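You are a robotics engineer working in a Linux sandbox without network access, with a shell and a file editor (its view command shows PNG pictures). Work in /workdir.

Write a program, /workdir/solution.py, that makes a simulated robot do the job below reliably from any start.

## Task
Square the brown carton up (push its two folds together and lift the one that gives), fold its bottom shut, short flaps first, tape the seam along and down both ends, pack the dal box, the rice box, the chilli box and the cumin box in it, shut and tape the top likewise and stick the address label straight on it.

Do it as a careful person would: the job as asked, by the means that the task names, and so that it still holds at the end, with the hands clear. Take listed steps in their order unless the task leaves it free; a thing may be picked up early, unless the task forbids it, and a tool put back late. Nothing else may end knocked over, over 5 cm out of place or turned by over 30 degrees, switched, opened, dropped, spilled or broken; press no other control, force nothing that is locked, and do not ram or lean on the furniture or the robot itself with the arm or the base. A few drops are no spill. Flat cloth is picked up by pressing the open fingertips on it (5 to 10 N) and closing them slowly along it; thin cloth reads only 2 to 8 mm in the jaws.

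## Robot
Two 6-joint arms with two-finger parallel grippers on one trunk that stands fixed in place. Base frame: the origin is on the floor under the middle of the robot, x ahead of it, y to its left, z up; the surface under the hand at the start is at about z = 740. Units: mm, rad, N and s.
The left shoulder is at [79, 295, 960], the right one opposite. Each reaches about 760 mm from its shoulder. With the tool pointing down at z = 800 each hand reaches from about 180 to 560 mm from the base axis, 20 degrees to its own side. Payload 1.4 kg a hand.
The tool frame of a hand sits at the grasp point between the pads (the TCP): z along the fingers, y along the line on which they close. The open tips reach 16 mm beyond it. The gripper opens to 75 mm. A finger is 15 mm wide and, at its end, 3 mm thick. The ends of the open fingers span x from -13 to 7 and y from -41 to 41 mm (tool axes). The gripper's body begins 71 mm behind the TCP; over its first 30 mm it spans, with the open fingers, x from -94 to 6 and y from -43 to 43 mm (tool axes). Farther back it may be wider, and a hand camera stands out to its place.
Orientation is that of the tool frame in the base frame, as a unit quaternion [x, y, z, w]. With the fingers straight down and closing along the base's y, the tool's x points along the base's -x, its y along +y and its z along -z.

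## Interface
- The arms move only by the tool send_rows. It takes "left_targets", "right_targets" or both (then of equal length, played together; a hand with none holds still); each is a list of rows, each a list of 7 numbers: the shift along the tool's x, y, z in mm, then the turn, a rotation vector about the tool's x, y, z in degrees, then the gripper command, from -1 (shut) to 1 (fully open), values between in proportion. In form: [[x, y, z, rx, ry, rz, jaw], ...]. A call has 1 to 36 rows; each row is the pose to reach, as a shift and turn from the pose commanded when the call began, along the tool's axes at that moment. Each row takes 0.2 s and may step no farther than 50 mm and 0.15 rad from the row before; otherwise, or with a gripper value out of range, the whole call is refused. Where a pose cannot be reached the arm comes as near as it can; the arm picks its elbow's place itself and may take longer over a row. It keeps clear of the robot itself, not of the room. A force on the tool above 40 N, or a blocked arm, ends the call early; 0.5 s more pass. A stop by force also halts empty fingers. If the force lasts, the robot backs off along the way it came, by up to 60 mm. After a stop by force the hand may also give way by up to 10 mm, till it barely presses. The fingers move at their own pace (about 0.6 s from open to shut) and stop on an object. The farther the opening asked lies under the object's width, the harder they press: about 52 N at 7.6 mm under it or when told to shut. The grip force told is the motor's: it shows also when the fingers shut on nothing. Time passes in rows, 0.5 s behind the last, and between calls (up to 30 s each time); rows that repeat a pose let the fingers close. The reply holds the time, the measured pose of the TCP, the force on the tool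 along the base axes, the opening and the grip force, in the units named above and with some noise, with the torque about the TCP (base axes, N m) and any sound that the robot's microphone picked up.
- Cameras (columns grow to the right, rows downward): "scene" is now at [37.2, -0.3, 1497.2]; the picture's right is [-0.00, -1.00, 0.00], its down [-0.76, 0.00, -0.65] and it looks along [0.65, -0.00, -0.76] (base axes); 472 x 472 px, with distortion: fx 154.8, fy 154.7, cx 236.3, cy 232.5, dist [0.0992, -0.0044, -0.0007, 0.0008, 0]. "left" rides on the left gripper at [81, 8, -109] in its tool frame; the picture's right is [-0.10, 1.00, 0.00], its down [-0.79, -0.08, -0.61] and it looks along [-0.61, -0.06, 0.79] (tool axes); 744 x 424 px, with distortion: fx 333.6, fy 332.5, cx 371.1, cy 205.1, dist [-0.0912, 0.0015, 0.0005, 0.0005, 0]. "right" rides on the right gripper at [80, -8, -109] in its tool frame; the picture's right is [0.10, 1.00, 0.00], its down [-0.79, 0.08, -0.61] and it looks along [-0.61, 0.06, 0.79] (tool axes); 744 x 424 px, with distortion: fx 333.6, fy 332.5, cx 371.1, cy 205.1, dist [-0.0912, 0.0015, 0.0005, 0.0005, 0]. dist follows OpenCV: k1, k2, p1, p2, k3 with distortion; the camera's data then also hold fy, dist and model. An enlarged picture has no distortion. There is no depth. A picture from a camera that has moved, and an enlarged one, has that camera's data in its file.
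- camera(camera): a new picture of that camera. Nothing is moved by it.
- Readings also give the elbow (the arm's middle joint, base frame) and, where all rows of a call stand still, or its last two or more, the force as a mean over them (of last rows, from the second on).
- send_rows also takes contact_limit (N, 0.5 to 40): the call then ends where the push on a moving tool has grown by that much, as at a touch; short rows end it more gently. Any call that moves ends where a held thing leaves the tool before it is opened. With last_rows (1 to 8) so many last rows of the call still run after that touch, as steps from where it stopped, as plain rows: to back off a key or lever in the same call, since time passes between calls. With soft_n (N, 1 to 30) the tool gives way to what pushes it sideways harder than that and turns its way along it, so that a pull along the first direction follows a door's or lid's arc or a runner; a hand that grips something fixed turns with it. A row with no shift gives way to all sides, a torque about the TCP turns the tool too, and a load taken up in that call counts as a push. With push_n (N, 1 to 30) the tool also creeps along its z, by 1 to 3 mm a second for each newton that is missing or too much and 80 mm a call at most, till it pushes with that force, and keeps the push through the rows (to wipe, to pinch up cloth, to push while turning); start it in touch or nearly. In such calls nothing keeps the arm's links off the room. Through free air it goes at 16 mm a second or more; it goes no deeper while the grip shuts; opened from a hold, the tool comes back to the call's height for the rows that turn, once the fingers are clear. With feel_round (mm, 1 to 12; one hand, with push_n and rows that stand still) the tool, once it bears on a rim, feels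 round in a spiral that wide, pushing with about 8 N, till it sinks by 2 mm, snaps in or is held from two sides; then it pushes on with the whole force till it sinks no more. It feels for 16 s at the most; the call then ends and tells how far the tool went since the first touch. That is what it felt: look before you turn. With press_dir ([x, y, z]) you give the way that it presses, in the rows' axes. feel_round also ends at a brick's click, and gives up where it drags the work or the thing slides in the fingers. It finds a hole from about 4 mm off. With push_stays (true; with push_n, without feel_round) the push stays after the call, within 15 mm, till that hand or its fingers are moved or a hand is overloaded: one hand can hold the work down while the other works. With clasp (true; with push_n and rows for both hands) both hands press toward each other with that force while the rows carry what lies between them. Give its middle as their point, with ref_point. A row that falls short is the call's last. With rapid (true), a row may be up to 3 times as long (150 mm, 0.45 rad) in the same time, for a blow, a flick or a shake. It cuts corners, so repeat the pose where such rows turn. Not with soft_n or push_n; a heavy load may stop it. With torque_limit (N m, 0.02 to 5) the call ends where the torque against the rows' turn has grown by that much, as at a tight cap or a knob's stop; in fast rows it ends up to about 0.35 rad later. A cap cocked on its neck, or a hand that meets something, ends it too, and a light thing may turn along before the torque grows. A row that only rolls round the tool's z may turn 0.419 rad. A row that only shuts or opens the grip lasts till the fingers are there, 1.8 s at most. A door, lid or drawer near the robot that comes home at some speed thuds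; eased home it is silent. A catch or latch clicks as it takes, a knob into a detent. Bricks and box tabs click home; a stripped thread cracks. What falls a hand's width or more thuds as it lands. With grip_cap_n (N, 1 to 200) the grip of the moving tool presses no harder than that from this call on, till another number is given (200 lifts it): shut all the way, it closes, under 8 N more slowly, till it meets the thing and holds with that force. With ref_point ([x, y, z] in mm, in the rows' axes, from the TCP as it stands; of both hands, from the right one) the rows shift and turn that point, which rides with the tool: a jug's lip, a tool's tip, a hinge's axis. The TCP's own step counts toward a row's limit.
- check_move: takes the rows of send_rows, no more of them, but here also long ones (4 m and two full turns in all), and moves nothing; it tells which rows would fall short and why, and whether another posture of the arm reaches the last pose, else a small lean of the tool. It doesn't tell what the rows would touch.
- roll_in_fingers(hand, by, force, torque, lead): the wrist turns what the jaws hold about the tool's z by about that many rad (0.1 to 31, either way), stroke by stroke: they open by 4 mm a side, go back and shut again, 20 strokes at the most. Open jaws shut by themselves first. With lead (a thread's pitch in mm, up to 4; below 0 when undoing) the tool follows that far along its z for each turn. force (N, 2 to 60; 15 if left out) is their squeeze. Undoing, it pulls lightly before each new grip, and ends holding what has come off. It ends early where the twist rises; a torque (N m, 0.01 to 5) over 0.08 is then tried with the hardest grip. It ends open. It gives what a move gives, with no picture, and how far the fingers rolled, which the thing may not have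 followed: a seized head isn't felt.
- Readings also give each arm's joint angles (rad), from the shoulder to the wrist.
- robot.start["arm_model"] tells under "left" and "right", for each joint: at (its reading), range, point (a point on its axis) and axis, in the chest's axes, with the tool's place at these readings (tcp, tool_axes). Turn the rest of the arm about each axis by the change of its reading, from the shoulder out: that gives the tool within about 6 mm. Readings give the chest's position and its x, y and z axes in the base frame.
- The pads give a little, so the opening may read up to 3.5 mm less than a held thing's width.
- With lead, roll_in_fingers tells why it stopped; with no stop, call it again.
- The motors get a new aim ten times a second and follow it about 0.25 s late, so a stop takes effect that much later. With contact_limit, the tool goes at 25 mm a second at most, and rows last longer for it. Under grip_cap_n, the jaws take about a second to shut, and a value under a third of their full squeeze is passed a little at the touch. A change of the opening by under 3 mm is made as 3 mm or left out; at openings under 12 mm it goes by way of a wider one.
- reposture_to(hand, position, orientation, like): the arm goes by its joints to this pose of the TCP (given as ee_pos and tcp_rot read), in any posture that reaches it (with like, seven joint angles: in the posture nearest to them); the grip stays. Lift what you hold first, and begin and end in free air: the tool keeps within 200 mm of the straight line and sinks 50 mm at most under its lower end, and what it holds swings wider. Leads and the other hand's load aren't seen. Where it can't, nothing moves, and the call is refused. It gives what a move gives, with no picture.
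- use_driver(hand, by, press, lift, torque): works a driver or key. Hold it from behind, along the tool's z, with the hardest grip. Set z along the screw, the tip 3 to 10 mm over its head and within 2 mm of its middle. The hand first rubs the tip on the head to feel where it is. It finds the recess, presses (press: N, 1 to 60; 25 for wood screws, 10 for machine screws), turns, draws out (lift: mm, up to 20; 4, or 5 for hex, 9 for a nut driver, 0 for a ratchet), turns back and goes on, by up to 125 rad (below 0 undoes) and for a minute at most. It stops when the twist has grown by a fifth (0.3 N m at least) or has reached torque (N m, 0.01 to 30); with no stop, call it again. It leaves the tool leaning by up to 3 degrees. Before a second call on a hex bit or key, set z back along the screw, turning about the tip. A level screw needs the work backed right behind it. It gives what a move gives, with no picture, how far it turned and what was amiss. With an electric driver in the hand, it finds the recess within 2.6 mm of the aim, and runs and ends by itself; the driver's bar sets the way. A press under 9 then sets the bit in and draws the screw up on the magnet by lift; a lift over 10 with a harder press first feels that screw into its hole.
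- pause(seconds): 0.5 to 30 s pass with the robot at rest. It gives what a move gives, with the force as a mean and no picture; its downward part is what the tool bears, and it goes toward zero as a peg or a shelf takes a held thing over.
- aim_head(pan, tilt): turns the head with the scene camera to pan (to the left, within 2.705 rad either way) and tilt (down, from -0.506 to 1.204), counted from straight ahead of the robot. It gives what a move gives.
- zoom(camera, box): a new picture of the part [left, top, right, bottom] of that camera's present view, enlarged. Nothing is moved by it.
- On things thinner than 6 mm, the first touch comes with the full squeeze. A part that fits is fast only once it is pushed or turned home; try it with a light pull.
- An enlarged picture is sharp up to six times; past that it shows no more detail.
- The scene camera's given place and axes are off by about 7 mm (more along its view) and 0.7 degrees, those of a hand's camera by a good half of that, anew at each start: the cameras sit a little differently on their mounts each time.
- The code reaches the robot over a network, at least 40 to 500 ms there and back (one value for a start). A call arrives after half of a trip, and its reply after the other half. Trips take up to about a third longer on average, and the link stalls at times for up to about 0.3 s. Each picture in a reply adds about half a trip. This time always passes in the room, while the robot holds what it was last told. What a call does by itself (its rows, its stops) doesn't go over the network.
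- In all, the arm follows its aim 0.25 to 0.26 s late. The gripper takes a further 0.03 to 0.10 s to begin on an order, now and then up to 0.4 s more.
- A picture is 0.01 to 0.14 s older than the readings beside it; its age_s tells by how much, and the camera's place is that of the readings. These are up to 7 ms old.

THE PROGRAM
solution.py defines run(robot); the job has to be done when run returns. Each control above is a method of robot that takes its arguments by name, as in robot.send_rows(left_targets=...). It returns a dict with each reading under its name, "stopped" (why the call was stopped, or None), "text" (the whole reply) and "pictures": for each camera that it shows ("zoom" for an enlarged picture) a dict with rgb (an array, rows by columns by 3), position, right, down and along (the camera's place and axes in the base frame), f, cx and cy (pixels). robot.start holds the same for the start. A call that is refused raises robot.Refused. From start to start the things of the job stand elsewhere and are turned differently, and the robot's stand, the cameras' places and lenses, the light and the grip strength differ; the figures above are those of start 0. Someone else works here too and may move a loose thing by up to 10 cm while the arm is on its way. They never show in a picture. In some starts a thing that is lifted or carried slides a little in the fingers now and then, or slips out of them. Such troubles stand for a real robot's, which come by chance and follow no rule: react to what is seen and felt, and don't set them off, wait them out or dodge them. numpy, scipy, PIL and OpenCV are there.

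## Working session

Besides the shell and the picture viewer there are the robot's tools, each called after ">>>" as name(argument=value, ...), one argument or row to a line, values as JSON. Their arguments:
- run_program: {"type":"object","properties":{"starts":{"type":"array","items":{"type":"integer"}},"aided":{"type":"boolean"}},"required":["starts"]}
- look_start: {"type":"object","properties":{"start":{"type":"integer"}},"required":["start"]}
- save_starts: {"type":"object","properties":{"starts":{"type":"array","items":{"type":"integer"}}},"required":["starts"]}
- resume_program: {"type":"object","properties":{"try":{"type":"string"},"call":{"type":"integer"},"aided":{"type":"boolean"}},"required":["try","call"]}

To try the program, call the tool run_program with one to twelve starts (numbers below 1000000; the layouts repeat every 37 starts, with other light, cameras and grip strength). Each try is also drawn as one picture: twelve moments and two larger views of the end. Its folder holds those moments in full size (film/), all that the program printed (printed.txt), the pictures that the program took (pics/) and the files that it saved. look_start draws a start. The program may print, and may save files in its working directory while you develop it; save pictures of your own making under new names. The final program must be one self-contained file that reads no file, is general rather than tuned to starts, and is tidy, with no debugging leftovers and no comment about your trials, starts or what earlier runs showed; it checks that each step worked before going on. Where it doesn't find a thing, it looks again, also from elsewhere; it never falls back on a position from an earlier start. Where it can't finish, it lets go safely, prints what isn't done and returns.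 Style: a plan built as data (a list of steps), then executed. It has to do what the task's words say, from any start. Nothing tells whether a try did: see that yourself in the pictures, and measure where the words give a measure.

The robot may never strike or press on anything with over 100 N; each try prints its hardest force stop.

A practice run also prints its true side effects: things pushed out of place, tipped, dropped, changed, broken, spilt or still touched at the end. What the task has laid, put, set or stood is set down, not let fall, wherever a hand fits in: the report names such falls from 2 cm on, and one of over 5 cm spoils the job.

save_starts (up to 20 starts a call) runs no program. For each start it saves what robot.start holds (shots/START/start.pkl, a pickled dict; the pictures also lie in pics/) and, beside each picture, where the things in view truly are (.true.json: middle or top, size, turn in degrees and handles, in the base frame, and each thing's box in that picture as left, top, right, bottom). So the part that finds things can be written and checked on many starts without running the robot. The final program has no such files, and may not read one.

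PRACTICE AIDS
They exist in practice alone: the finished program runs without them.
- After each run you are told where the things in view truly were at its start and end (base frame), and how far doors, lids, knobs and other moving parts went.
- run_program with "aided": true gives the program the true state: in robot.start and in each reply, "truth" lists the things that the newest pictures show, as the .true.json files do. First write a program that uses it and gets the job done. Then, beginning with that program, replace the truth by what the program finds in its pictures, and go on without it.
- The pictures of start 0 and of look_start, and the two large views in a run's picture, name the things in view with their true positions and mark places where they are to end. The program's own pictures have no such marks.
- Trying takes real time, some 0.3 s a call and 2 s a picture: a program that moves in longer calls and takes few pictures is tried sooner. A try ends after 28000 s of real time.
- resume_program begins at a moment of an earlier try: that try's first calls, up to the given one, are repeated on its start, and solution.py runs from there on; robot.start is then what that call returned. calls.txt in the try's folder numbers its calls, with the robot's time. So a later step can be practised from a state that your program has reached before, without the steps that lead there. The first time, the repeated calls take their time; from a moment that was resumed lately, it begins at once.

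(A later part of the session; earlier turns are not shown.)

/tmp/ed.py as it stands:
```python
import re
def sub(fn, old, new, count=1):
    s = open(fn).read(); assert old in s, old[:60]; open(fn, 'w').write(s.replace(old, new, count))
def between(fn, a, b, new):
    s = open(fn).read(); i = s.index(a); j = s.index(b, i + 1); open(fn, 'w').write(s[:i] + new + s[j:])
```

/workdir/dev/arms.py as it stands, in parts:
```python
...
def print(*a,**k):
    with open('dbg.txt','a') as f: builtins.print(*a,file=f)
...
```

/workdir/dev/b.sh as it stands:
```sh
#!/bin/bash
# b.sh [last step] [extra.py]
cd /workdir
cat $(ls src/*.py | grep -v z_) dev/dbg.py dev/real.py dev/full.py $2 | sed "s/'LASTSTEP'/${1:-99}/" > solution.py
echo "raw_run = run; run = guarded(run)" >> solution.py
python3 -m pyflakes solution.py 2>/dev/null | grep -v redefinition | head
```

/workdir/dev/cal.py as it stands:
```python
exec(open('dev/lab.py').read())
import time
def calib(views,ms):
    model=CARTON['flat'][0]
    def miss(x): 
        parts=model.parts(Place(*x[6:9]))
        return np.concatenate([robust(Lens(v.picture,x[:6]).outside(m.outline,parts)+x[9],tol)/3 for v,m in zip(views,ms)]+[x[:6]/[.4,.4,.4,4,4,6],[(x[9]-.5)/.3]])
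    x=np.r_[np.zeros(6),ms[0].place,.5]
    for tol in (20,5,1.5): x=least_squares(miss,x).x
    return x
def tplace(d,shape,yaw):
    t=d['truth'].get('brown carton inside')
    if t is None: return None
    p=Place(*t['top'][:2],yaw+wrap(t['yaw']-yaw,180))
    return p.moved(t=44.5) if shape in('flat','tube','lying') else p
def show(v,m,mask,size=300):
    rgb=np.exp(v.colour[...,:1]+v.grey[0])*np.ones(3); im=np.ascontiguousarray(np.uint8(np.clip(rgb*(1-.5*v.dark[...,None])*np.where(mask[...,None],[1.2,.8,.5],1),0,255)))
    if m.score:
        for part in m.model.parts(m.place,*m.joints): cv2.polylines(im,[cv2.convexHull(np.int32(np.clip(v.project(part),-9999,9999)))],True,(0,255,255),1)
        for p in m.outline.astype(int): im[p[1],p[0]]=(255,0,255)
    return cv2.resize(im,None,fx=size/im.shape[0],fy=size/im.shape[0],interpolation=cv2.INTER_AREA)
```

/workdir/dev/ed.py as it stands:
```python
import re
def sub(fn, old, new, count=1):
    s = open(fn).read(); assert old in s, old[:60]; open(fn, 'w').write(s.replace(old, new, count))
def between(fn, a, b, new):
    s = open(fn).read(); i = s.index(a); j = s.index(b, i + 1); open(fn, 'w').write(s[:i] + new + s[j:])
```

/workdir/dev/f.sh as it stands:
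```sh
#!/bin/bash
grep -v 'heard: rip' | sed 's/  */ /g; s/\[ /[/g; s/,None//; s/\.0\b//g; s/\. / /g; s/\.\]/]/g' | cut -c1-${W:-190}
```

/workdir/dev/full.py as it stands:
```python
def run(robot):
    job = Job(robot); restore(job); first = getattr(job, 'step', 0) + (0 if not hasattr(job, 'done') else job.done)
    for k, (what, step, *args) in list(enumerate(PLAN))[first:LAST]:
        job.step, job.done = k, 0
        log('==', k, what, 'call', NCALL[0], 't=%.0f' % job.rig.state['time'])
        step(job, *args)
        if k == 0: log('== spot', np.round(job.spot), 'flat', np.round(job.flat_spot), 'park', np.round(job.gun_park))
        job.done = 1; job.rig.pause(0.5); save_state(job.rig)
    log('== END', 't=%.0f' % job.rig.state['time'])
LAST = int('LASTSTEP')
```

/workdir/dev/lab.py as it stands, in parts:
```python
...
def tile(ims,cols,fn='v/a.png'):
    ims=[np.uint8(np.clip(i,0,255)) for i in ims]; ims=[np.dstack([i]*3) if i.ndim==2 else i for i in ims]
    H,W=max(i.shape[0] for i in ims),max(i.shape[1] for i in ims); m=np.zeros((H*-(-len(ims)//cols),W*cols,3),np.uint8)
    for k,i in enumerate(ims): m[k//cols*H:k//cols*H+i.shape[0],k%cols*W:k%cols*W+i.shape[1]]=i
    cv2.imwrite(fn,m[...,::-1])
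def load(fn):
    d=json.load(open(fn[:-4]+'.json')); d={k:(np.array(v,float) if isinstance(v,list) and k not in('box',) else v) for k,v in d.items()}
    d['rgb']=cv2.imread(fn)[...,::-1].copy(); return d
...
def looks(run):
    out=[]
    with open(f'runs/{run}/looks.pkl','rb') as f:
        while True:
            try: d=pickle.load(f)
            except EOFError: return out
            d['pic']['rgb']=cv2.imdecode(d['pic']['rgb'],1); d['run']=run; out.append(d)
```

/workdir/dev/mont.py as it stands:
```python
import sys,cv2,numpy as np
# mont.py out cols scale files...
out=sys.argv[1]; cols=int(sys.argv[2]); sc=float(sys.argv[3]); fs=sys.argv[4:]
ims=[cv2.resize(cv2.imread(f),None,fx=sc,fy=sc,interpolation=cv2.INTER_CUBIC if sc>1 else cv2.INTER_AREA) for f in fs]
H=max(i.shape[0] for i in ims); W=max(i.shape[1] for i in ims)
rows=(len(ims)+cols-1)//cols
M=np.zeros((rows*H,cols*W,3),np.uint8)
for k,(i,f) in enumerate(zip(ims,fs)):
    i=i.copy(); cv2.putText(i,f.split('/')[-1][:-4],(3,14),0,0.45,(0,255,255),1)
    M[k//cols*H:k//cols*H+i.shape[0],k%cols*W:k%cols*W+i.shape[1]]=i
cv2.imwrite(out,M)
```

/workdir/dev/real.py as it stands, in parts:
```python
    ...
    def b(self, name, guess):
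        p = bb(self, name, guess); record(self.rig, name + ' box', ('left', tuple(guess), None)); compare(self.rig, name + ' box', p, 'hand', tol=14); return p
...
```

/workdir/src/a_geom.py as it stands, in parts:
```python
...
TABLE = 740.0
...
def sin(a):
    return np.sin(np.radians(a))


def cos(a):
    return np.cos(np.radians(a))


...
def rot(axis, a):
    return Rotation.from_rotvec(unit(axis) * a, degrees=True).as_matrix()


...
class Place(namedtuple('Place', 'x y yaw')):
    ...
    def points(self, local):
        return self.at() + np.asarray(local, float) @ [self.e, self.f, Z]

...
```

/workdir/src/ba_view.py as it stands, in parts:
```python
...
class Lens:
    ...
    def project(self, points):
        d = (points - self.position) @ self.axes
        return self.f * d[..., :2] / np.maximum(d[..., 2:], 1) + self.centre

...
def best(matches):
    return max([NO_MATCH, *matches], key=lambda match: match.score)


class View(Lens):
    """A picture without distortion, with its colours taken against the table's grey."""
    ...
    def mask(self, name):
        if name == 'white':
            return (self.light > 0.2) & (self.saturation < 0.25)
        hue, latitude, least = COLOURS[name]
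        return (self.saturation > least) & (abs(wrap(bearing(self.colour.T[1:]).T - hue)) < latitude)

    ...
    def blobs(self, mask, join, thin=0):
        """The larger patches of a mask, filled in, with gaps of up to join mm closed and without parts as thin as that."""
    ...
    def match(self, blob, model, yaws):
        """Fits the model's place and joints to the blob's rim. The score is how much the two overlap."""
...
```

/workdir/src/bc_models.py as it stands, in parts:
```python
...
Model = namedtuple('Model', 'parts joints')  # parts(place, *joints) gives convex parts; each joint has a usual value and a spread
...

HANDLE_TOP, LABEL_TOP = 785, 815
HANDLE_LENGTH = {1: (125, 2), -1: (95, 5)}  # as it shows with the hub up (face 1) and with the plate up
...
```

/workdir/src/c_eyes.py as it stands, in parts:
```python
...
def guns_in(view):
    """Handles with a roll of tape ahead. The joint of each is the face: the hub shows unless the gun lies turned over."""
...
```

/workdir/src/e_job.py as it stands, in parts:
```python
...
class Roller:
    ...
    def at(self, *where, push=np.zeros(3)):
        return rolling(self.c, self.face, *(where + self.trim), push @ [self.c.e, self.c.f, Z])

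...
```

```bash
cd /workdir && dev/b.sh 7; ls runs/078_start3/pics | grep left | tr '\n' ' '; tail -22 runs/078_start3/dbg.txt | W=170 dev/f.sh
```

```text
000_left.json 000_left.png 056_left.json 056_left.png 071_left.json 071_left.png 086_left.json 086_left.png 102_left.json 102_left.png 117_left.json 117_left.png 443_left.json 443_left.png 455_left.json 455_left.png 462_left.json 462_left.png 475_left.json 475_left.png 482_left.json 482_left.png 489_left.json 489_left.png 501_left.json 501_left.png 508_left.json 508_left.png 522_left.json 522_left.png 544_left.json 544_left.png 546_left.json 546_left.png 548_left.json 548_left.png lag [1 -0 1] t=871 l tip[450 150 809] e[5 18 -8] F[1 5 0] g0 | r tip[443 -93 811] e[-6 -15 -7] F[0 -4 0] g0 i:([445,25,748],90) lw:87.8 ltf:8.9 rtf:10.6
 ?eye dal box None 0.94 [805] [488 424 3] err [7 -5 0]
half t=901 l tip[473 66 821] e[-2 -4 -7] F[-2 2 -3] g49 i:([446,25,748],91)
 ## 903 the left forearm leant on something, up to 5 N
in t=903 l tip[490 63 791] e[3 -7 5] F[1 -2 3] g49 i:([453,25,748],91)
== 12 pack the rice box call 407 t=918
half t=942 l tip[431 62 818] e[2 -4 -8] F[-1 1 -2] g49 i:([455,24,748],92) lw:87.8
in t=944 l tip[422 62 787] e[5 -4 2] F[1 0 1] g49 i:([455,24,748],92) lw:87.8
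== 13 pack the chilli box call 426 t=958
 ?eye chilli box None 0.94 [794] [350 334 92] err [5 7 -0]
 moved chilli box [265 306 93] [350 334 92]
half t=1002 l tip[489 -27 824] e[0 2 1] F[0 1 -1] g44 i:([455,24,748],92) lw:87.8
in t=1004 l tip[497 -30 787] e[-4 -1 5] F[1 0 2] g44 i:([459,22,748],94) lw:87.8
== 14 pack the cumin box call 451 t=1018
 ?eye cumin box None 0.90 [799] [590 421 94] err [6 8 0]
half t=1047 l tip[446 -33 822] e[0 3 -1] F[-1 0 0] g44 i:([464,20,748],95) lw:87.8
in t=1050 l tip[433 -35 786] e[0 3 4] F[-1 1 1] g44 i:([464,20,748],95) lw:87.8
 search 0 775 left
 search 1 775 left
 search 2 775 left
 search 3 775 left
 shape = getattr(self, '_shape', None) if what == 'carton' else None File "solution.py", line 587, in find raise Trouble('cannot find the ' + what) <run_path>.Trouble: ca
```

>>> run_program(
  starts=[1,5],
  aided=true,
)

```text
start 1: the program ran to its end; ended at 363 s after 159 calls; force stops 0; side effects: none; picture: runs/079_start1/film.png
truly, at the start (base frame, mm): dal box middle [343.0, 328.0, 773.0], turned -91.0 degrees; brown carton inside top [468.0, -34.0, 828.0], turned -109.0 degrees; rice box middle [603.0, 177.0, 773.0], turned -172.0 degrees; chilli box middle [718.0, 269.0, 770.0], turned -42.0 degrees; cumin box middle [384.0, 216.0, 770.0], turned 122.0 degrees; address label middle [687.0, -345.0, 815.0], turned -90.0 degrees; brown carton back bottom flap middle [366.0, -178.0, 752.0], turned to 0.0 degrees (shut 90.0, open 0.0); brown carton front bottom flap middle [422.0, -18.0, 742.0], turned to 0.0 degrees (shut 90.0, open 0.0); brown carton left bottom flap middle [437.0, 14.0, 749.0], turned to 0.0 degrees (shut 90.0, open 0.0); brown carton back wall middle [455.0, -209.0, 752.0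], turned to 178.0 degrees (shut 90.0, open 0.0); brown carton left wall middle [522.0, -15.0, 749.0], turned to 2.0 degrees (shut 90.0, open 0.0); brown carton back top flap middle [544.0, -239.0, 752.0], turned to 0.0 degrees (shut 90.0, open 0.0); brown carton front top flap middle [599.0, -79.0, 742.0], turned to 0.0 degrees (shut 90.0, open 0.0); brown carton left top flap middle [607.0, -44.0, 749.0], turned to 0.0 degrees (shut 90.0, open 0.0)
truly, at the end (base frame, mm): brown carton middle [380.0, 55.0, 876.0], turned -104.0 degrees; dal box middle [536.0, 438.0, 773.0], turned 136.0 degrees; brown carton inside top [464.0, 34.0, 921.0], turned -104.0 degrees; rice box middle [396.0, 434.0, 773.0], turned -179.0 degrees; chilli box middle [718.0, 269.0, 770.0], turned -42.0 degrees; cumin box middle [616.0, 317.0, 770.0], turned 92.0 degrees; address label middle [687.0, -345.0, 815.0], turned -90.0 degrees; red tape gun middle [374.0, -535.0, 769.0], turned -104.0 degrees
truly, parts that move: brown carton back bottom flap turns from 90 (shut) to 0 (open) degrees: 0 at the start, 0 to 67 on the way, 36.9 at the end; brown carton front bottom flap turns from 90 (shut) to 0 (open) degrees: 0 at the start, 0 to 90.3 on the way, 51.5 at the end; brown carton left bottom flap turns from 90 (shut) to 0 (open) degrees: 0 at the start, 0 to 150.9 on the way, 91.7 at the end; brown carton back wall turns from 90 (shut) to 0 (open) degrees: 178 at the start, 45 to 178 on the way, 92.3 at the end; brown carton left wall turns from 90 (shut) to 0 (open) degrees: 2 at the start, 2 to 135 on the way, 87.7 at the end; brown carton back top flap turns from 90 (shut) to 0 (open) degrees: 0 at the start, 0 to 1.7 on the way, 1.2 at the end; brown carton front top flap turns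 from 90 (shut) to 0 (open) degrees: 0 at the start, -0.7 to 9.9 on the way, 1.2 at the end; brown carton left top flap turns from 90 (shut) to 0 (open) degrees: 0 at the start, 0 to 0 on the way, -0 at the end

start 5: the program ran to its end; ended at 384 s after 175 calls; force stops 0; side effects: none; picture: runs/079_start5/film.png
truly, at the start (base frame, mm): dal box middle [279.0, 251.0, 773.0], turned -76.0 degrees; brown carton inside top [418.0, 26.0, 828.0], turned -99.0 degrees; rice box middle [393.0, 304.0, 773.0], turned -169.0 degrees; chilli box middle [511.0, 314.0, 770.0], turned 66.0 degrees; cumin box middle [621.0, 180.0, 770.0], turned -53.0 degrees; address label middle [637.0, -395.0, 815.0], turned -90.0 degrees; brown carton back bottom flap middle [342.0, -134.0, 752.0], turned to 0.0 degrees (shut 90.0, open 0.0); brown carton front bottom flap middle [370.0, 33.0, 742.0], turned to 0.0 degrees (shut 90.0, open 0.0); brown carton left bottom flap middle [379.0, 68.0, 749.0], turned to 0.0 degrees (shut 90.0, open 0.0); brown carton back wall middle [435.0, -149.0, 752.0], turned to 178.0 degrees (shut 90.0, open 0.0); brown carton left wall middle [468.0, 53.0, 749.0], turned to 2.0 degrees (shut 90.0, open 0.0); brown carton back top flap middle [528.0, -164.0, 752.0], turned to 0.0 degrees (shut 90.0, open 0.0); brown carton front top flap middle [555.0, 4.0, 742.0], turned to 0.0 degrees (shut 90.0, open 0.0); brown carton left top flap middle [557.0, 39.0, 749.0], turned to 0.0 degrees (shut 90.0, open 0.0)
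truly, at the end (base frame, mm): brown carton middle [364.0, 24.0, 876.0], turned -89.0 degrees; dal box middle [319.0, 417.0, 773.0], turned -2.0 degrees; brown carton inside top [451.0, 26.0, 921.0], turned -89.0 degrees; rice box middle [658.0, 241.0, 773.0], turned -92.0 degrees; chilli box middle [606.0, 366.0, 770.0], turned 86.0 degrees; cumin box middle [496.0, 422.0, 770.0], turned -2.0 degrees; address label middle [637.0, -395.0, 815.0], turned -90.0 degrees; red tape gun middle [342.0, -568.0, 769.0], turned -114.0 degrees
truly, parts that move: brown carton back bottom flap turns from 90 (shut) to 0 (open) degrees: 0 at the start, -1.5 to 72 on the way, 40.5 at the end; brown carton front bottom flap turns from 90 (shut) to 0 (open) degrees: 0 at the start, -1.5 to 90.3 on the way, 51.6 at the end; brown carton left bottom flap turns from 90 (shut) to 0 (open) degrees: 0 at the start, 0 to 150.4 on the way, 91.5 at the end; brown carton back wall turns from 90 (shut) to 0 (open) degrees: 178 at the start, 45 to 178 on the way, 91.6 at the end; brown carton left wall turns from 90 (shut) to 0 (open) degrees: 2 at the start, 2 to 135 on the way, 88.4 at the end; brown carton back top flap turns from 90 (shut) to 0 (open) degrees: 0 at the start, -0.9 to 2 on the way, -0.9 at the end; brown carton front top flap turns from 90 (shut) to 0 (open) degrees: 0 at the start, 0 to 4.8 on the way, 1.5 at the end; brown carton left top flap turns from 90 (shut) to 0 (open) degrees: 0 at the start, 0 to 0 on the way, 0 at the end
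```

```bash
cd /workdir && for s in 1 5; do sed -n '/== 4/,$p' runs/079_start$s/dbg.txt | grep -v "##" | sed 's/l tip.*g[0-9]* //' | W=150 dev/f.sh; done; cd runs/078_start3/pics; python3 ../../../dev/mont.py /workdir/v/a.png 2 0.55 462_left.png 482_left.png 508_left.png 522_left.png
```

```text
== 4 stand the carton bottom up call 124 t=238
clasped t=250 i:([405,55,829],-89)
rolled t=258 i:([442,35,967],-95) lw:96.4
down t=261 i:([441,37,921],-94) lw:95.7
shear 5 t=271 i:([441,38,921],-94)
== 5 fold the short flaps of the bottom call 136 t=274
short t=300 i:([446,43,921],-93) lbf:150.9 rbf:151.1
== 6 fold the long flaps of the bottom call 143 t=312
long t=337 i:([446,45,921],-91) bbf:5.3
eased t=341 i:([441,46,921],-92) lw:87.7 fbf:51.9
long t=350 i:([436,41,934],-101) fbf:51.6 bbf:67 ftf:9.9
== END t=362
== 4 stand the carton bottom up call 130 t=239
clasped t=251 i:([399,45,829],-88)
rolled t=259 i:([444,36,966],-90) lw:84
down t=261 i:([446,38,923],-89) lw:84.1
 ?eye carton stand 0.94 [-0 -0 -4 6 -13] [448 20 92] err [-19 2 -0]
shear -13 t=272 i:([445,39,921],-88)
clasped t=282 i:([447,30,923],-88) lw:84.6
rolled t=285 i:([448,36,936],-89) lw:83.4
down t=286 i:([448,35,921],-89) lw:85.4
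 ?eye carton stand 0.92 [1 1 -3 -10 -10] [452 21 91] err [-15 4 0]
shear -10 t=296 i:([448,36,921],-89)
== 5 fold the short flaps of the bottom call 152 t=299
 ?eye carton stand 0.92 [0 1 -2 -10 -9] [452 23 91] err [-13 3 0]
short t=324 i:([456,27,921],-91) lw:87.7 lbf:150.4 rbf:152.5
== 6 fold the long flaps of the bottom call 159 t=335
long t=358 i:([454,27,921],-89) lw:87.7 lbf:92.2 rbf:93.3
eased t=362 i:([456,26,921],-89) lw:87.8 rbf:92.9 fbf:51.6
long t=371 i:([450,26,921],-88) rbf:92.9 fbf:63.7 bbf:72 ftf:4.8
== END t=383
```

View /workdir/v/a.png

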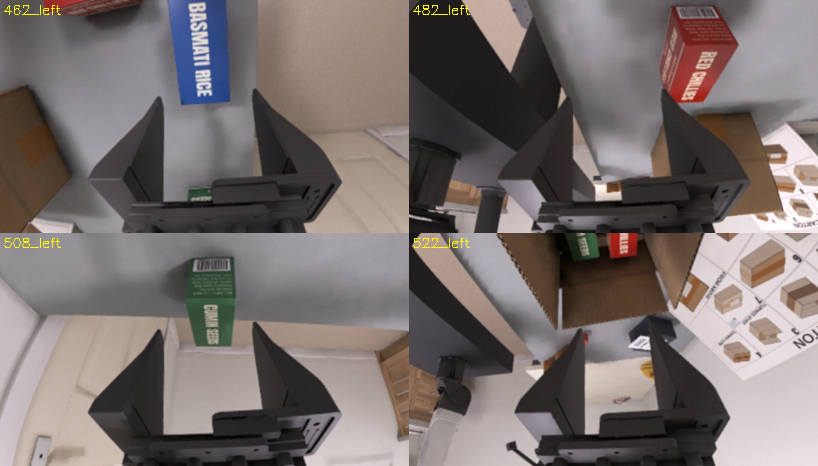

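```bash
cd /workdir && for d in runs/07[4-8]_*; do grep -E "^(long|held|creased)" $d/dbg.txt | head -4 | sed 's/l tip.*g[0-9]* //; s/t=[0-9]*//; s/lw:[0-9.]*//; s/[lr]bf:[0-9.]*//g; s/i:(\[[0-9]*,-*[0-9]*,//' | tr -d '\n' | W=200 dev/f.sh | sed "s|^|${d#runs/} |"; echo; done | grep long; grep -E "^long" runs/079_start*/dbg.txt | W=220 dev/f.sh; ls runs/079_start1/pics | tail -8 | tr '\n' ' '
```

```text
075_start2 long 921],-88) ftf:3.9long 921],-84,None) fbf:51.1 ftf:4.3creased 921],-84,None)held 921],-84,None) 
077_start2 long 921],-89) ftf:3.9long 921],-85,None) fbf:49.8 ftf:4.4creased 921],-85,None)held 921],-85,None) 
078_start1 long 921],-145) fbf:3long 921],-145,None) fbf:2.8creased 921],-72,None)held 932],-39,None) ltf:2.7
078_start3 long 921],-94) bbf:2.7long 921],-96,None) fbf:46.1 ftf:4.4creased 921],-89,None)held 921],-89,None) 
078_start5 long 934],-31) -5.8 bbf:42.4 rtf:-4.9 btf:9.8long 890],4,None) -5.3 bbf:20.4
078_start6 long 921],-95) -7.4 fbf:13long 921],-66,None) creased 921],-50,None)
078_start9 long 921],168) long 921],156,None) creased 921],146,None)held 884],161,None) rtf:4.2
runs/079_start1/dbg.txt:long t=337 l tip[403 13 939] e[17 -25 51] F[-3 2 14] g0 | r tip[550 24 973] e[9 -1 1] F[1 -1 0] g0 i:([446,45,921],-91) bbf:5.3
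runs/079_start1/dbg.txt:long t=350 l tip[349 25 898] e[-6 5 -14] F[-2 2 -1] g0 | r tip[503 23 966] e[47 10 84] F[4 -1 10] g0 i:([436,41,934],-101) fbf:51.6 bbf:67 ftf:9.9
runs/079_start5/dbg.txt:long t=358 l tip[431 -5 932] e[30 -24 47] F[0 0 7] g0 | r tip[555 11 974] e[0 0 2] F[-2 0 1] g0 i:([454,27,921],-89) lw:87.7 lbf:92.2 rbf:93.3
runs/079_start5/dbg.txt:long t=371 l tip[365 -5 911] e[-4 -2 -2] F[-2 0 1] g0 | r tip[505 7 945] e[33 9 61] F[4 1 9] g0 i:([450,26,921],-88) rbf:92.9 fbf:63.7 bbf:72 ftf:4.8
174_zoom.json 174_zoom.png 182_zoom.json 182_zoom.png 186_zoom.json 186_zoom.png 192_scene.json 192_scene.png 
```

```bash
cd /workdir && grep -hE "^long" runs/07[0-7]_*/dbg.txt runs/078_start3/dbg.txt | sed 's/lw:[0-9.]*//; s/[lr][bt]f:[0-9.]*//g; s/ g0//g; s/t=[0-9]*//' | W=150 dev/f.sh | head -24; python3 dev/mont.py v/a.png 3 0.6 runs/079_start1/pics/18[26]_zoom.png runs/079_start5/pics/$(ls runs/079_start5/pics | grep zoom.png | tail -1)
```

```text
long l tip[429 18 942] e[23 -25 55] F[-3 2 14] | r tip[567 36 969] e[6 0 -3] F[2 0 1] C:([388,49,876],-91,90) btf:2.4
long l tip[376 22 913] e[0 0 0] F[0 -2 0] | r tip[499 34 940] e[22 14 60] F[0 0 8] C:([385,50,876],-91,90) fbf:46.7 ftf:3.9
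long l tip[425 33 928] e[31 -21 40] F[0 0 7] | r tip[546 60 971] e[-1 0 -1] F[2 0 0] C:([354,56,876],-85,90) ftf:3.9
long l tip[364 26 914] e[1 -1 1] F[1 -1 1] | r tip[484 53 940] e[18 15 58] F[1 0 9] C:([361,50,876],-85,90) fbf:51.4
long l tip[370 50 835] e[-4 -21 29] F[-11 5 18] | r tip[553 27 893] e[15 -9 5] F[3 -2 1] C:([370,42,792],96,90) ftf:17.6
long l tip[353 1 827] e[-2 1 -2] F[-1 0 1] | r tip[525 23 930] e[70 10 123] F[0 -6 20] C:([349,50,792],89,90) ftf:11.4 btf:11.6
long l tip[416 37 924] e[29 -18 36] F[0 0 6] | r tip[538 60 975] e[-1 0 3] F[-2 0 1] i:([428,63,921],-87) ftf:4
long l tip[357 29 915] e[2 1 1] F[0 1 1] | r tip[475 53 940] e[17 14 57] F[1 0 8] i:([438,58,921],-86) fbf:51.5
long l tip[418 46 844] e[42 -28 44] F[0 1 9] | r tip[477 -127 946] e[-1 1 -3] F[0 -1 -1] i:([438,34,748],92)
long l tip[350 2 829] e[0 0 0] F[0 0 1] | r tip[472 23 856] e[23 16 51] F[1 1 9] i:([437,33,748],92) ftf:50.2
long l tip[427 29 927] e[31 -19 40] F[1 0 7] | r tip[549 47 974] e[0 -1 2] F[-2 0 0] i:([442,56,921],-88) ftf:3.9
long l tip[365 21 913] e[0 -1 0] F[0 1 -1] | r tip[487 43 940] e[19 14 58] F[2 0 8] i:([446,61,921],-84) fbf:51.1 ftf:4.3
long l tip[426 24 927] e[31 -20 40] F[0 0 8] | r tip[548 41 975] e[0 -1 2] F[1 0 1] i:([443,53,921],-89) ftf:3.9
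long l tip[364 21 912] e[0 1 -1] F[-1 0 0] | r tip[486 38 941] e[20 14 58] F[1 0 8] i:([448,52,921],-85) fbf:49.8 ftf:4.4
long l tip[421 8 939] e[21 -25 53] F[-3 2 13] | r tip[554 18 972] e[0 1 0] F[-2 -1 0] i:([463,38,921],-94) bbf:2.7
long l tip[367 16 912] e[-1 0 -1] F[0 1 1] | r tip[490 22 941] e[21 16 61] F[2 0 9] i:([463,34,921],-96) fbf:46.1 ftf:4.4
```

View /workdir/v/a.png

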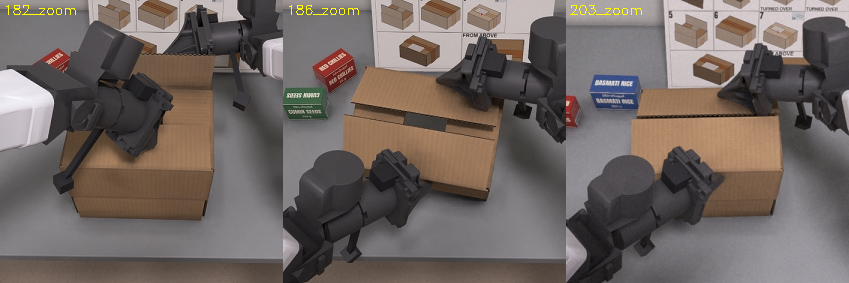

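```bash
cd /workdir && cat > /tmp/t3.py <<'E'
exec(open('dev/cal.py').read())
L=[d for d in looks('077_start2') if d['name']=='tape gun']
for k,d in enumerate(L):
    t=d['truth'].get('red tape gun'); print(k,round(d['time']),d['info'][0],t and (t['centre'],t['yaw'],t['tilt'],t.get('handles')))
ims=[L[k]['pic']['rgb'] for k in (4,7,8,9) if k<len(L)]
tile([cv2.resize(i,None,fx=330/i.shape[0],fy=330/i.shape[0],interpolation=cv2.INTER_AREA)[:, :] if i.shape[1]<500 else cv2.resize(i[:,160:584],(330,330),interpolation=cv2.INTER_AREA) for i in ims],4)
E
python3 /tmp/t3.py | head -14; grep -n "left the tool" runs/*/dbg.txt | cut -c1-110
```

```text
0 35 scene ([500.0, -304.0, 769.0], 6.0, 0, [[409.0, -331.0, 769.0]])
1 93 scene ([500.0, -304.0, 769.0], 6.0, 0, [[409.0, -331.0, 769.0]])
2 93 scene ([500.0, -304.0, 769.0], 6.0, 0, [[409.0, -331.0, 769.0]])
3 98 right ([500.0, -304.0, 769.0], 6.0, 0, [[409.0, -331.0, 769.0]])
4 100 right ([500.0, -304.0, 769.0], 6.0, 0, [[409.0, -331.0, 769.0]])
5 121 scene ([413.0, -426.0, 769.0], 45.0, 0, [[358.0, -504.0, 769.0]])
6 172 scene ([413.0, -426.0, 769.0], 45.0, 0, [[358.0, -504.0, 769.0]])
7 300 scene ([413.0, -426.0, 769.0], 45.0, 0, [[358.0, -504.0, 769.0]])
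8 318 right ([413.0, -426.0, 769.0], 45.0, 0, [[358.0, -504.0, 769.0]])
9 320 right ([413.0, -426.0, 769.0], 45.0, 0, [[358.0, -504.0, 769.0]])
10 389 scene ([569.0, -396.0, 789.0], 109.0, 90, [[600.0, -485.0, 772.0]])
11 398 right ([569.0, -396.0, 789.0], 109.0, 90, [[600.0, -485.0, 772.0]])
12 400 right ([569.0, -396.0, 789.0], 109.0, 90, [[600.0, -485.0, 772.0]])
13 438 scene ([569.0, -396.0, 789.0], 109.0, 90, [[600.0, -485.0, 772.0]])
runs/047_start16/dbg.txt:2:  ## 355 stopped in row 29 (right hand): the held thing left the tool; the commande
runs/050_start16/dbg.txt:24:  ## 502 stopped in row 28 (right hand): the held thing left the tool; the command
runs/050_start16/dbg.txt:37:<run_path>.Trouble: a move ended early: stopped in row 28 (right hand): the held t
runs/057_start24/dbg.txt:94:  ## 663 stopped in row 4 (left hand): the held thing left the tool; the commanded
runs/057_start24/dbg.txt:106:    raise (Slipped if 'left the tool' in why else Trouble)('a move ended early: '
runs/057_start24/dbg.txt:107:<run_path>.Slipped: a move ended early: stopped in row 4 (left hand): the held th
runs/058_start24/dbg.txt:38:    raise (Slipped if 'left the tool' in why else Trouble)('a move ended early: ' 
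runs/058_start7/dbg.txt:37:    raise (Slipped if 'left the tool' in why else Trouble)('a move ended early: ' +
runs/062_start7/dbg.txt:22:    raise (Slipped if 'left the tool' in why else Trouble)('a move ended early: ' +
runs/063_start7/dbg.txt:26:  ## 397 stopped in row 6 (left hand): the held thing left the tool; the comman
runs/063_start7/dbg.txt:29:    raise (Slipped if 'left the tool' in why else Trouble)('a move ended early: ' +
runs/063_start7/dbg.txt:30:<run_path>.Slipped: a move ended early: stopped in row 6 (left hand): the held thin
runs/066_start7/dbg.txt:56:    raise (Slipped if 'left the tool' in why else Trouble)('a move ended early: ' +
runs/067_start7/dbg.txt:70:  ## 884 stopped in row 4 (left hand): the held thing left the tool; the comman
runs/067_start7/dbg.txt:81:    raise (Slipped if 'left the tool' in reply['stopped'] else Trouble)('a move end
runs/068_start24/dbg.txt:138:d if 'left the tool' in reply['stopped'] else Trouble)('a move ended early: ' + r
runs/068_start7/dbg.txt:8:  ## 51 stopped in row 29 (left hand): the held thing left the tool; the comma
runs/068_start7/dbg.txt:70:    raise (Slipped if 'left the tool' in reply['stopped'] else Trouble)('a move end
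runs/069_start3/dbg.txt:7:  ## 22 stopped in row 4 (left hand): the held thing left the tool; the comman
runs/069_start3/dbg.txt:12:  ## 113 stopped in row 4 (left hand): the held thing left the tool; the comman
runs/070_start0/dbg.txt:77:y", line 222, in send     raise (Slipped if 'left the tool' in reply['stopped'] els
runs/070_start17/dbg.txt:115:ed if 'left the tool' in reply['stopped'] else Trouble)('a move ended early: ' + 
runs/070_start24/dbg.txt:88:ed if 'left the tool' in reply['stopped'] else Trouble)('a move ended early: ' + r
runs/077_start2/dbg.txt:27:  ## 348 stopped in row 5 (right hand): the held thing left the tool; the comma
runs/078_start3/dbg.txt:5:  ## 102 stopped in row 17 (left hand): the held thing left the tool; the comma
```

View /workdir/v/a.png

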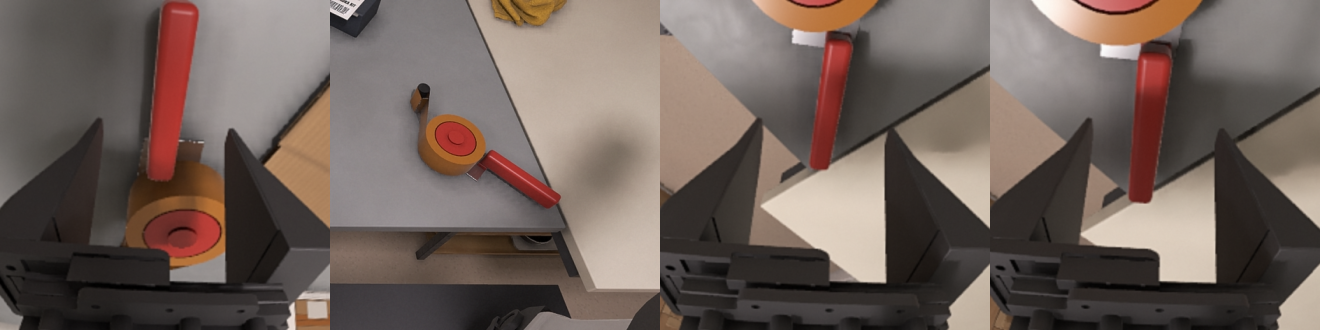

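```bash
cd /workdir && sed -i 's/(4,7,8,9)/(10,11,12)/; s/,4)$/,3)/' /tmp/t3.py && python3 /tmp/t3.py >/dev/null; grep -n "red tape gun" -A0 shots/0/pics/000_scene.true.json | head -2; python3 - <<'E'
import json
for t in json.load(open('/workdir/shots/0/pics/000_scene.true.json'))['things']:
    if 'gun' in t['name'] or 'dal' in t['name']: print(t)
E
```

```text
{'name': 'dal box', 'centre': [422.0, 170.0, 773.0], 'size': [100.0, 50.0, 66.0], 'yaw': 120.0, 'tilt': 0, 'foot_top_z': [740.0, 806.0], 'box': [194, 256, 217, 279]}
```

View /workdir/v/a.png

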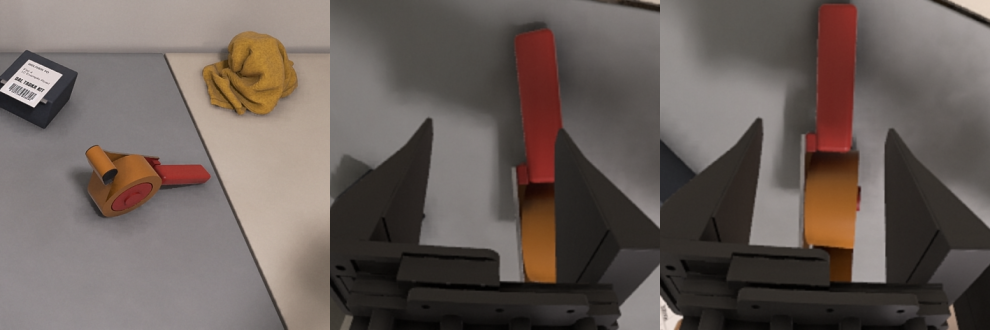

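```bash
cd /workdir && python3 - <<'E'
exec(open('dev/ed.py').read())
sub('src/bc_models.py','''HANDLE_TOP, LABEL_TOP = 785, 815''','''def whole_gun(roll, pitch):
    """Roll of tape, handle and roller. The gun is turned about its handle, which slopes by the pitch."""
    drum = lambda s, t, radius: [(s + radius * cos(a), t + radius * sin(a), z) for a in range(0, 360, 20) for z in (-24, 24)]
    local = [np.array(part) @ (rot(Y, -pitch) @ rot(X, roll)).T
             for part in (drum(102, -27, 53), list(product((-95, 35), (-10, 10), (-16, 16))), drum(196, 33, 12))]
    rise = TABLE + 5 * abs(cos(roll)) - np.vstack(local)[:, 2].min()
    return Model(lambda place: [place.points(part + rise * Z) for part in local], [])


GUN = {roll: whole_gun(roll, pitch) for roll, pitch in ((0, 0), (180, 0), (90, 20), (-90, 7))}
HANDLE_TOP, LABEL_TOP = 785, 815''')
E
cat > /tmp/t3.py <<'E'
exec(open('dev/cal.py').read())
import collections
def test(v,tag):
    t0=time.time()
    for m in guns_in(v):
        if m.score<.6: continue
        px=v.project(m.place.at(-30,0,775)).round().astype(int)
        bl=[b for b in v.blobs(v.mask('orange')|v.mask('red'),30) if b[px[1],px[0]]]
        if not bl: print(tag,'noblob'); continue
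        ms={r:v.match(bl[0],g,(m.place.yaw,)) for r,g in GUN.items()}
        print(tag,'%.2f'%m.score,m.joints,np.round(m.place),{r:round(x.score,2) for r,x in ms.items()},np.round(best(ms.values()).place or 0),'%.1fs'%(time.time()-t0))
        return show(v,best(ms.values()),bl[0],250)
    print(tag,'none')
ims=[]
for run in ['077_start2','078_start0','078_start1','078_start3','078_start4','078_start5','078_start6','078_start8','078_start9']:
    last=None
    for d in looks(run):
        t=d['truth'].get('red tape gun')
        if d['name']=='tape gun' and d['info'][0]=='scene' and t and (last is None or np.abs(np.array(t['centre'])-last).max()>30):
            last=np.array(t['centre']); ims.append(test(View(d['pic'],d['fix'],d['grey']),'%s %d'%(run[4:],t['tilt'])))
tile([i for i in ims if i is not None][:8],4)
E
python3 /tmp/t3.py | sed 's/np.float64//g; s/[()]//g'; ls runs/064*/pics | tail -4
```

```text
start2 0 0.91 [1] [ 447. -324.    7.] {0: 0.85, 180: 0.45, 90: 0.72, -90: 0.53} [ 437. -326.    5.] 0.5s
start2 0 0.91 [1] [ 384. -476.   46.] {0: 0.82, 180: 0.26, 90: 0.78, -90: 0.28} [ 377. -483.   44.] 0.5s
start2 90 0.62 [-1] [ 601. -436.   90.] {0: 0.64, 180: 0.42, 90: 0.78, -90: 0.45} [ 592. -455.  107.] 0.5s
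start0 0 0.91 [1] [ 486. -527.    6.] {0: 0.85, 180: 0.46, 90: 0.77, -90: 0.7} [ 479. -527.    4.] 0.4s
start0 0 0.90 [1] [ 425. -485.  261.] {0: 0.79, 180: 0.46, 90: 0.56, -90: 0.72} [ 426. -478.  262.] 0.5s
start1 0 0.91 [1] [ 439. -486.   11.] {0: 0.84, 180: 0.45, 90: 0.78, -90: 0.71} [ 431. -487.    9.] 0.4s
start1 0 0.89 [1] [ 376. -467.  257.] {0: 0.8, 180: 0.46, 90: 0.57, -90: 0.73} [ 376. -464.  257.] 0.5s
start3 0 0.92 [1] [ 338. -535.  368.] {0: 0.82, 180: 0.28, 90: 0.78, -90: 0.42} [ 330. -537.  368.] 0.5s
start3 0 0.90 [1] [ 350. -499.  235.] {0: 0.79, 180: 0.44, 90: 0.59, -90: 0.75} [ 354. -493.  235.] 0.5s
start4 0 0.91 [1] [ 329. -435.    5.] {0: 0.84, 180: 0.46, 90: 0.45, -90: 0.43} [ 321. -437.    4.] 0.4s
start4 0 0.90 [1] [ 358. -504.  234.] {0: 0.79, 180: 0.44, 90: 0.57, -90: 0.75} [ 363. -498.  235.] 0.5s
start5 0 0.93 [1] [ 393. -537.   10.] {0: 0.84, 180: 0.45, 90: 0.8, -90: 0.72} [ 385. -538.    9.] 0.4s
start5 0 0.90 [1] [ 353. -508.  246.] {0: 0.79, 180: 0.44, 90: 0.57, -90: 0.73} [ 357. -500.  247.] 0.5s
start6 0 0.92 [1] [ 440. -539.  371.] {0: 0.83, 180: 0.45, 90: 0.78, -90: 0.43} [ 432. -542.  370.] 0.4s
start6 0 0.90 [1] [ 376. -473.  254.] {0: 0.79, 180: 0.45, 90: 0.57, -90: 0.71} [ 378. -465.  254.] 0.5s
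start8 0 0.92 [1] [ 379. -540.    5.] {0: 0.83, 180: 0.31, 90: 0.77, -90: 0.44} [ 370. -542.    3.] 0.5s
start8 0 0.90 [1] [ 360. -480.  248.] {0: 0.79, 180: 0.44, 90: 0.57, -90: 0.73} [ 361. -479.  249.] 0.5s
start9 0 0.91 [1] [ 429. -478.   -0.] {0: 0.85, 180: 0.45, 90: 0.76, -90: 0.7} [ 420. -478.   -2.] 0.4s
start9 0 0.89 [1] [ 384. -471.  258.] {0: 0.8, 180: 0.45, 90: 0.57, -90: 0.72} [ 385. -465.  258.] 0.5s
264_right.json
264_right.png
271_zoom.json
271_zoom.png
```

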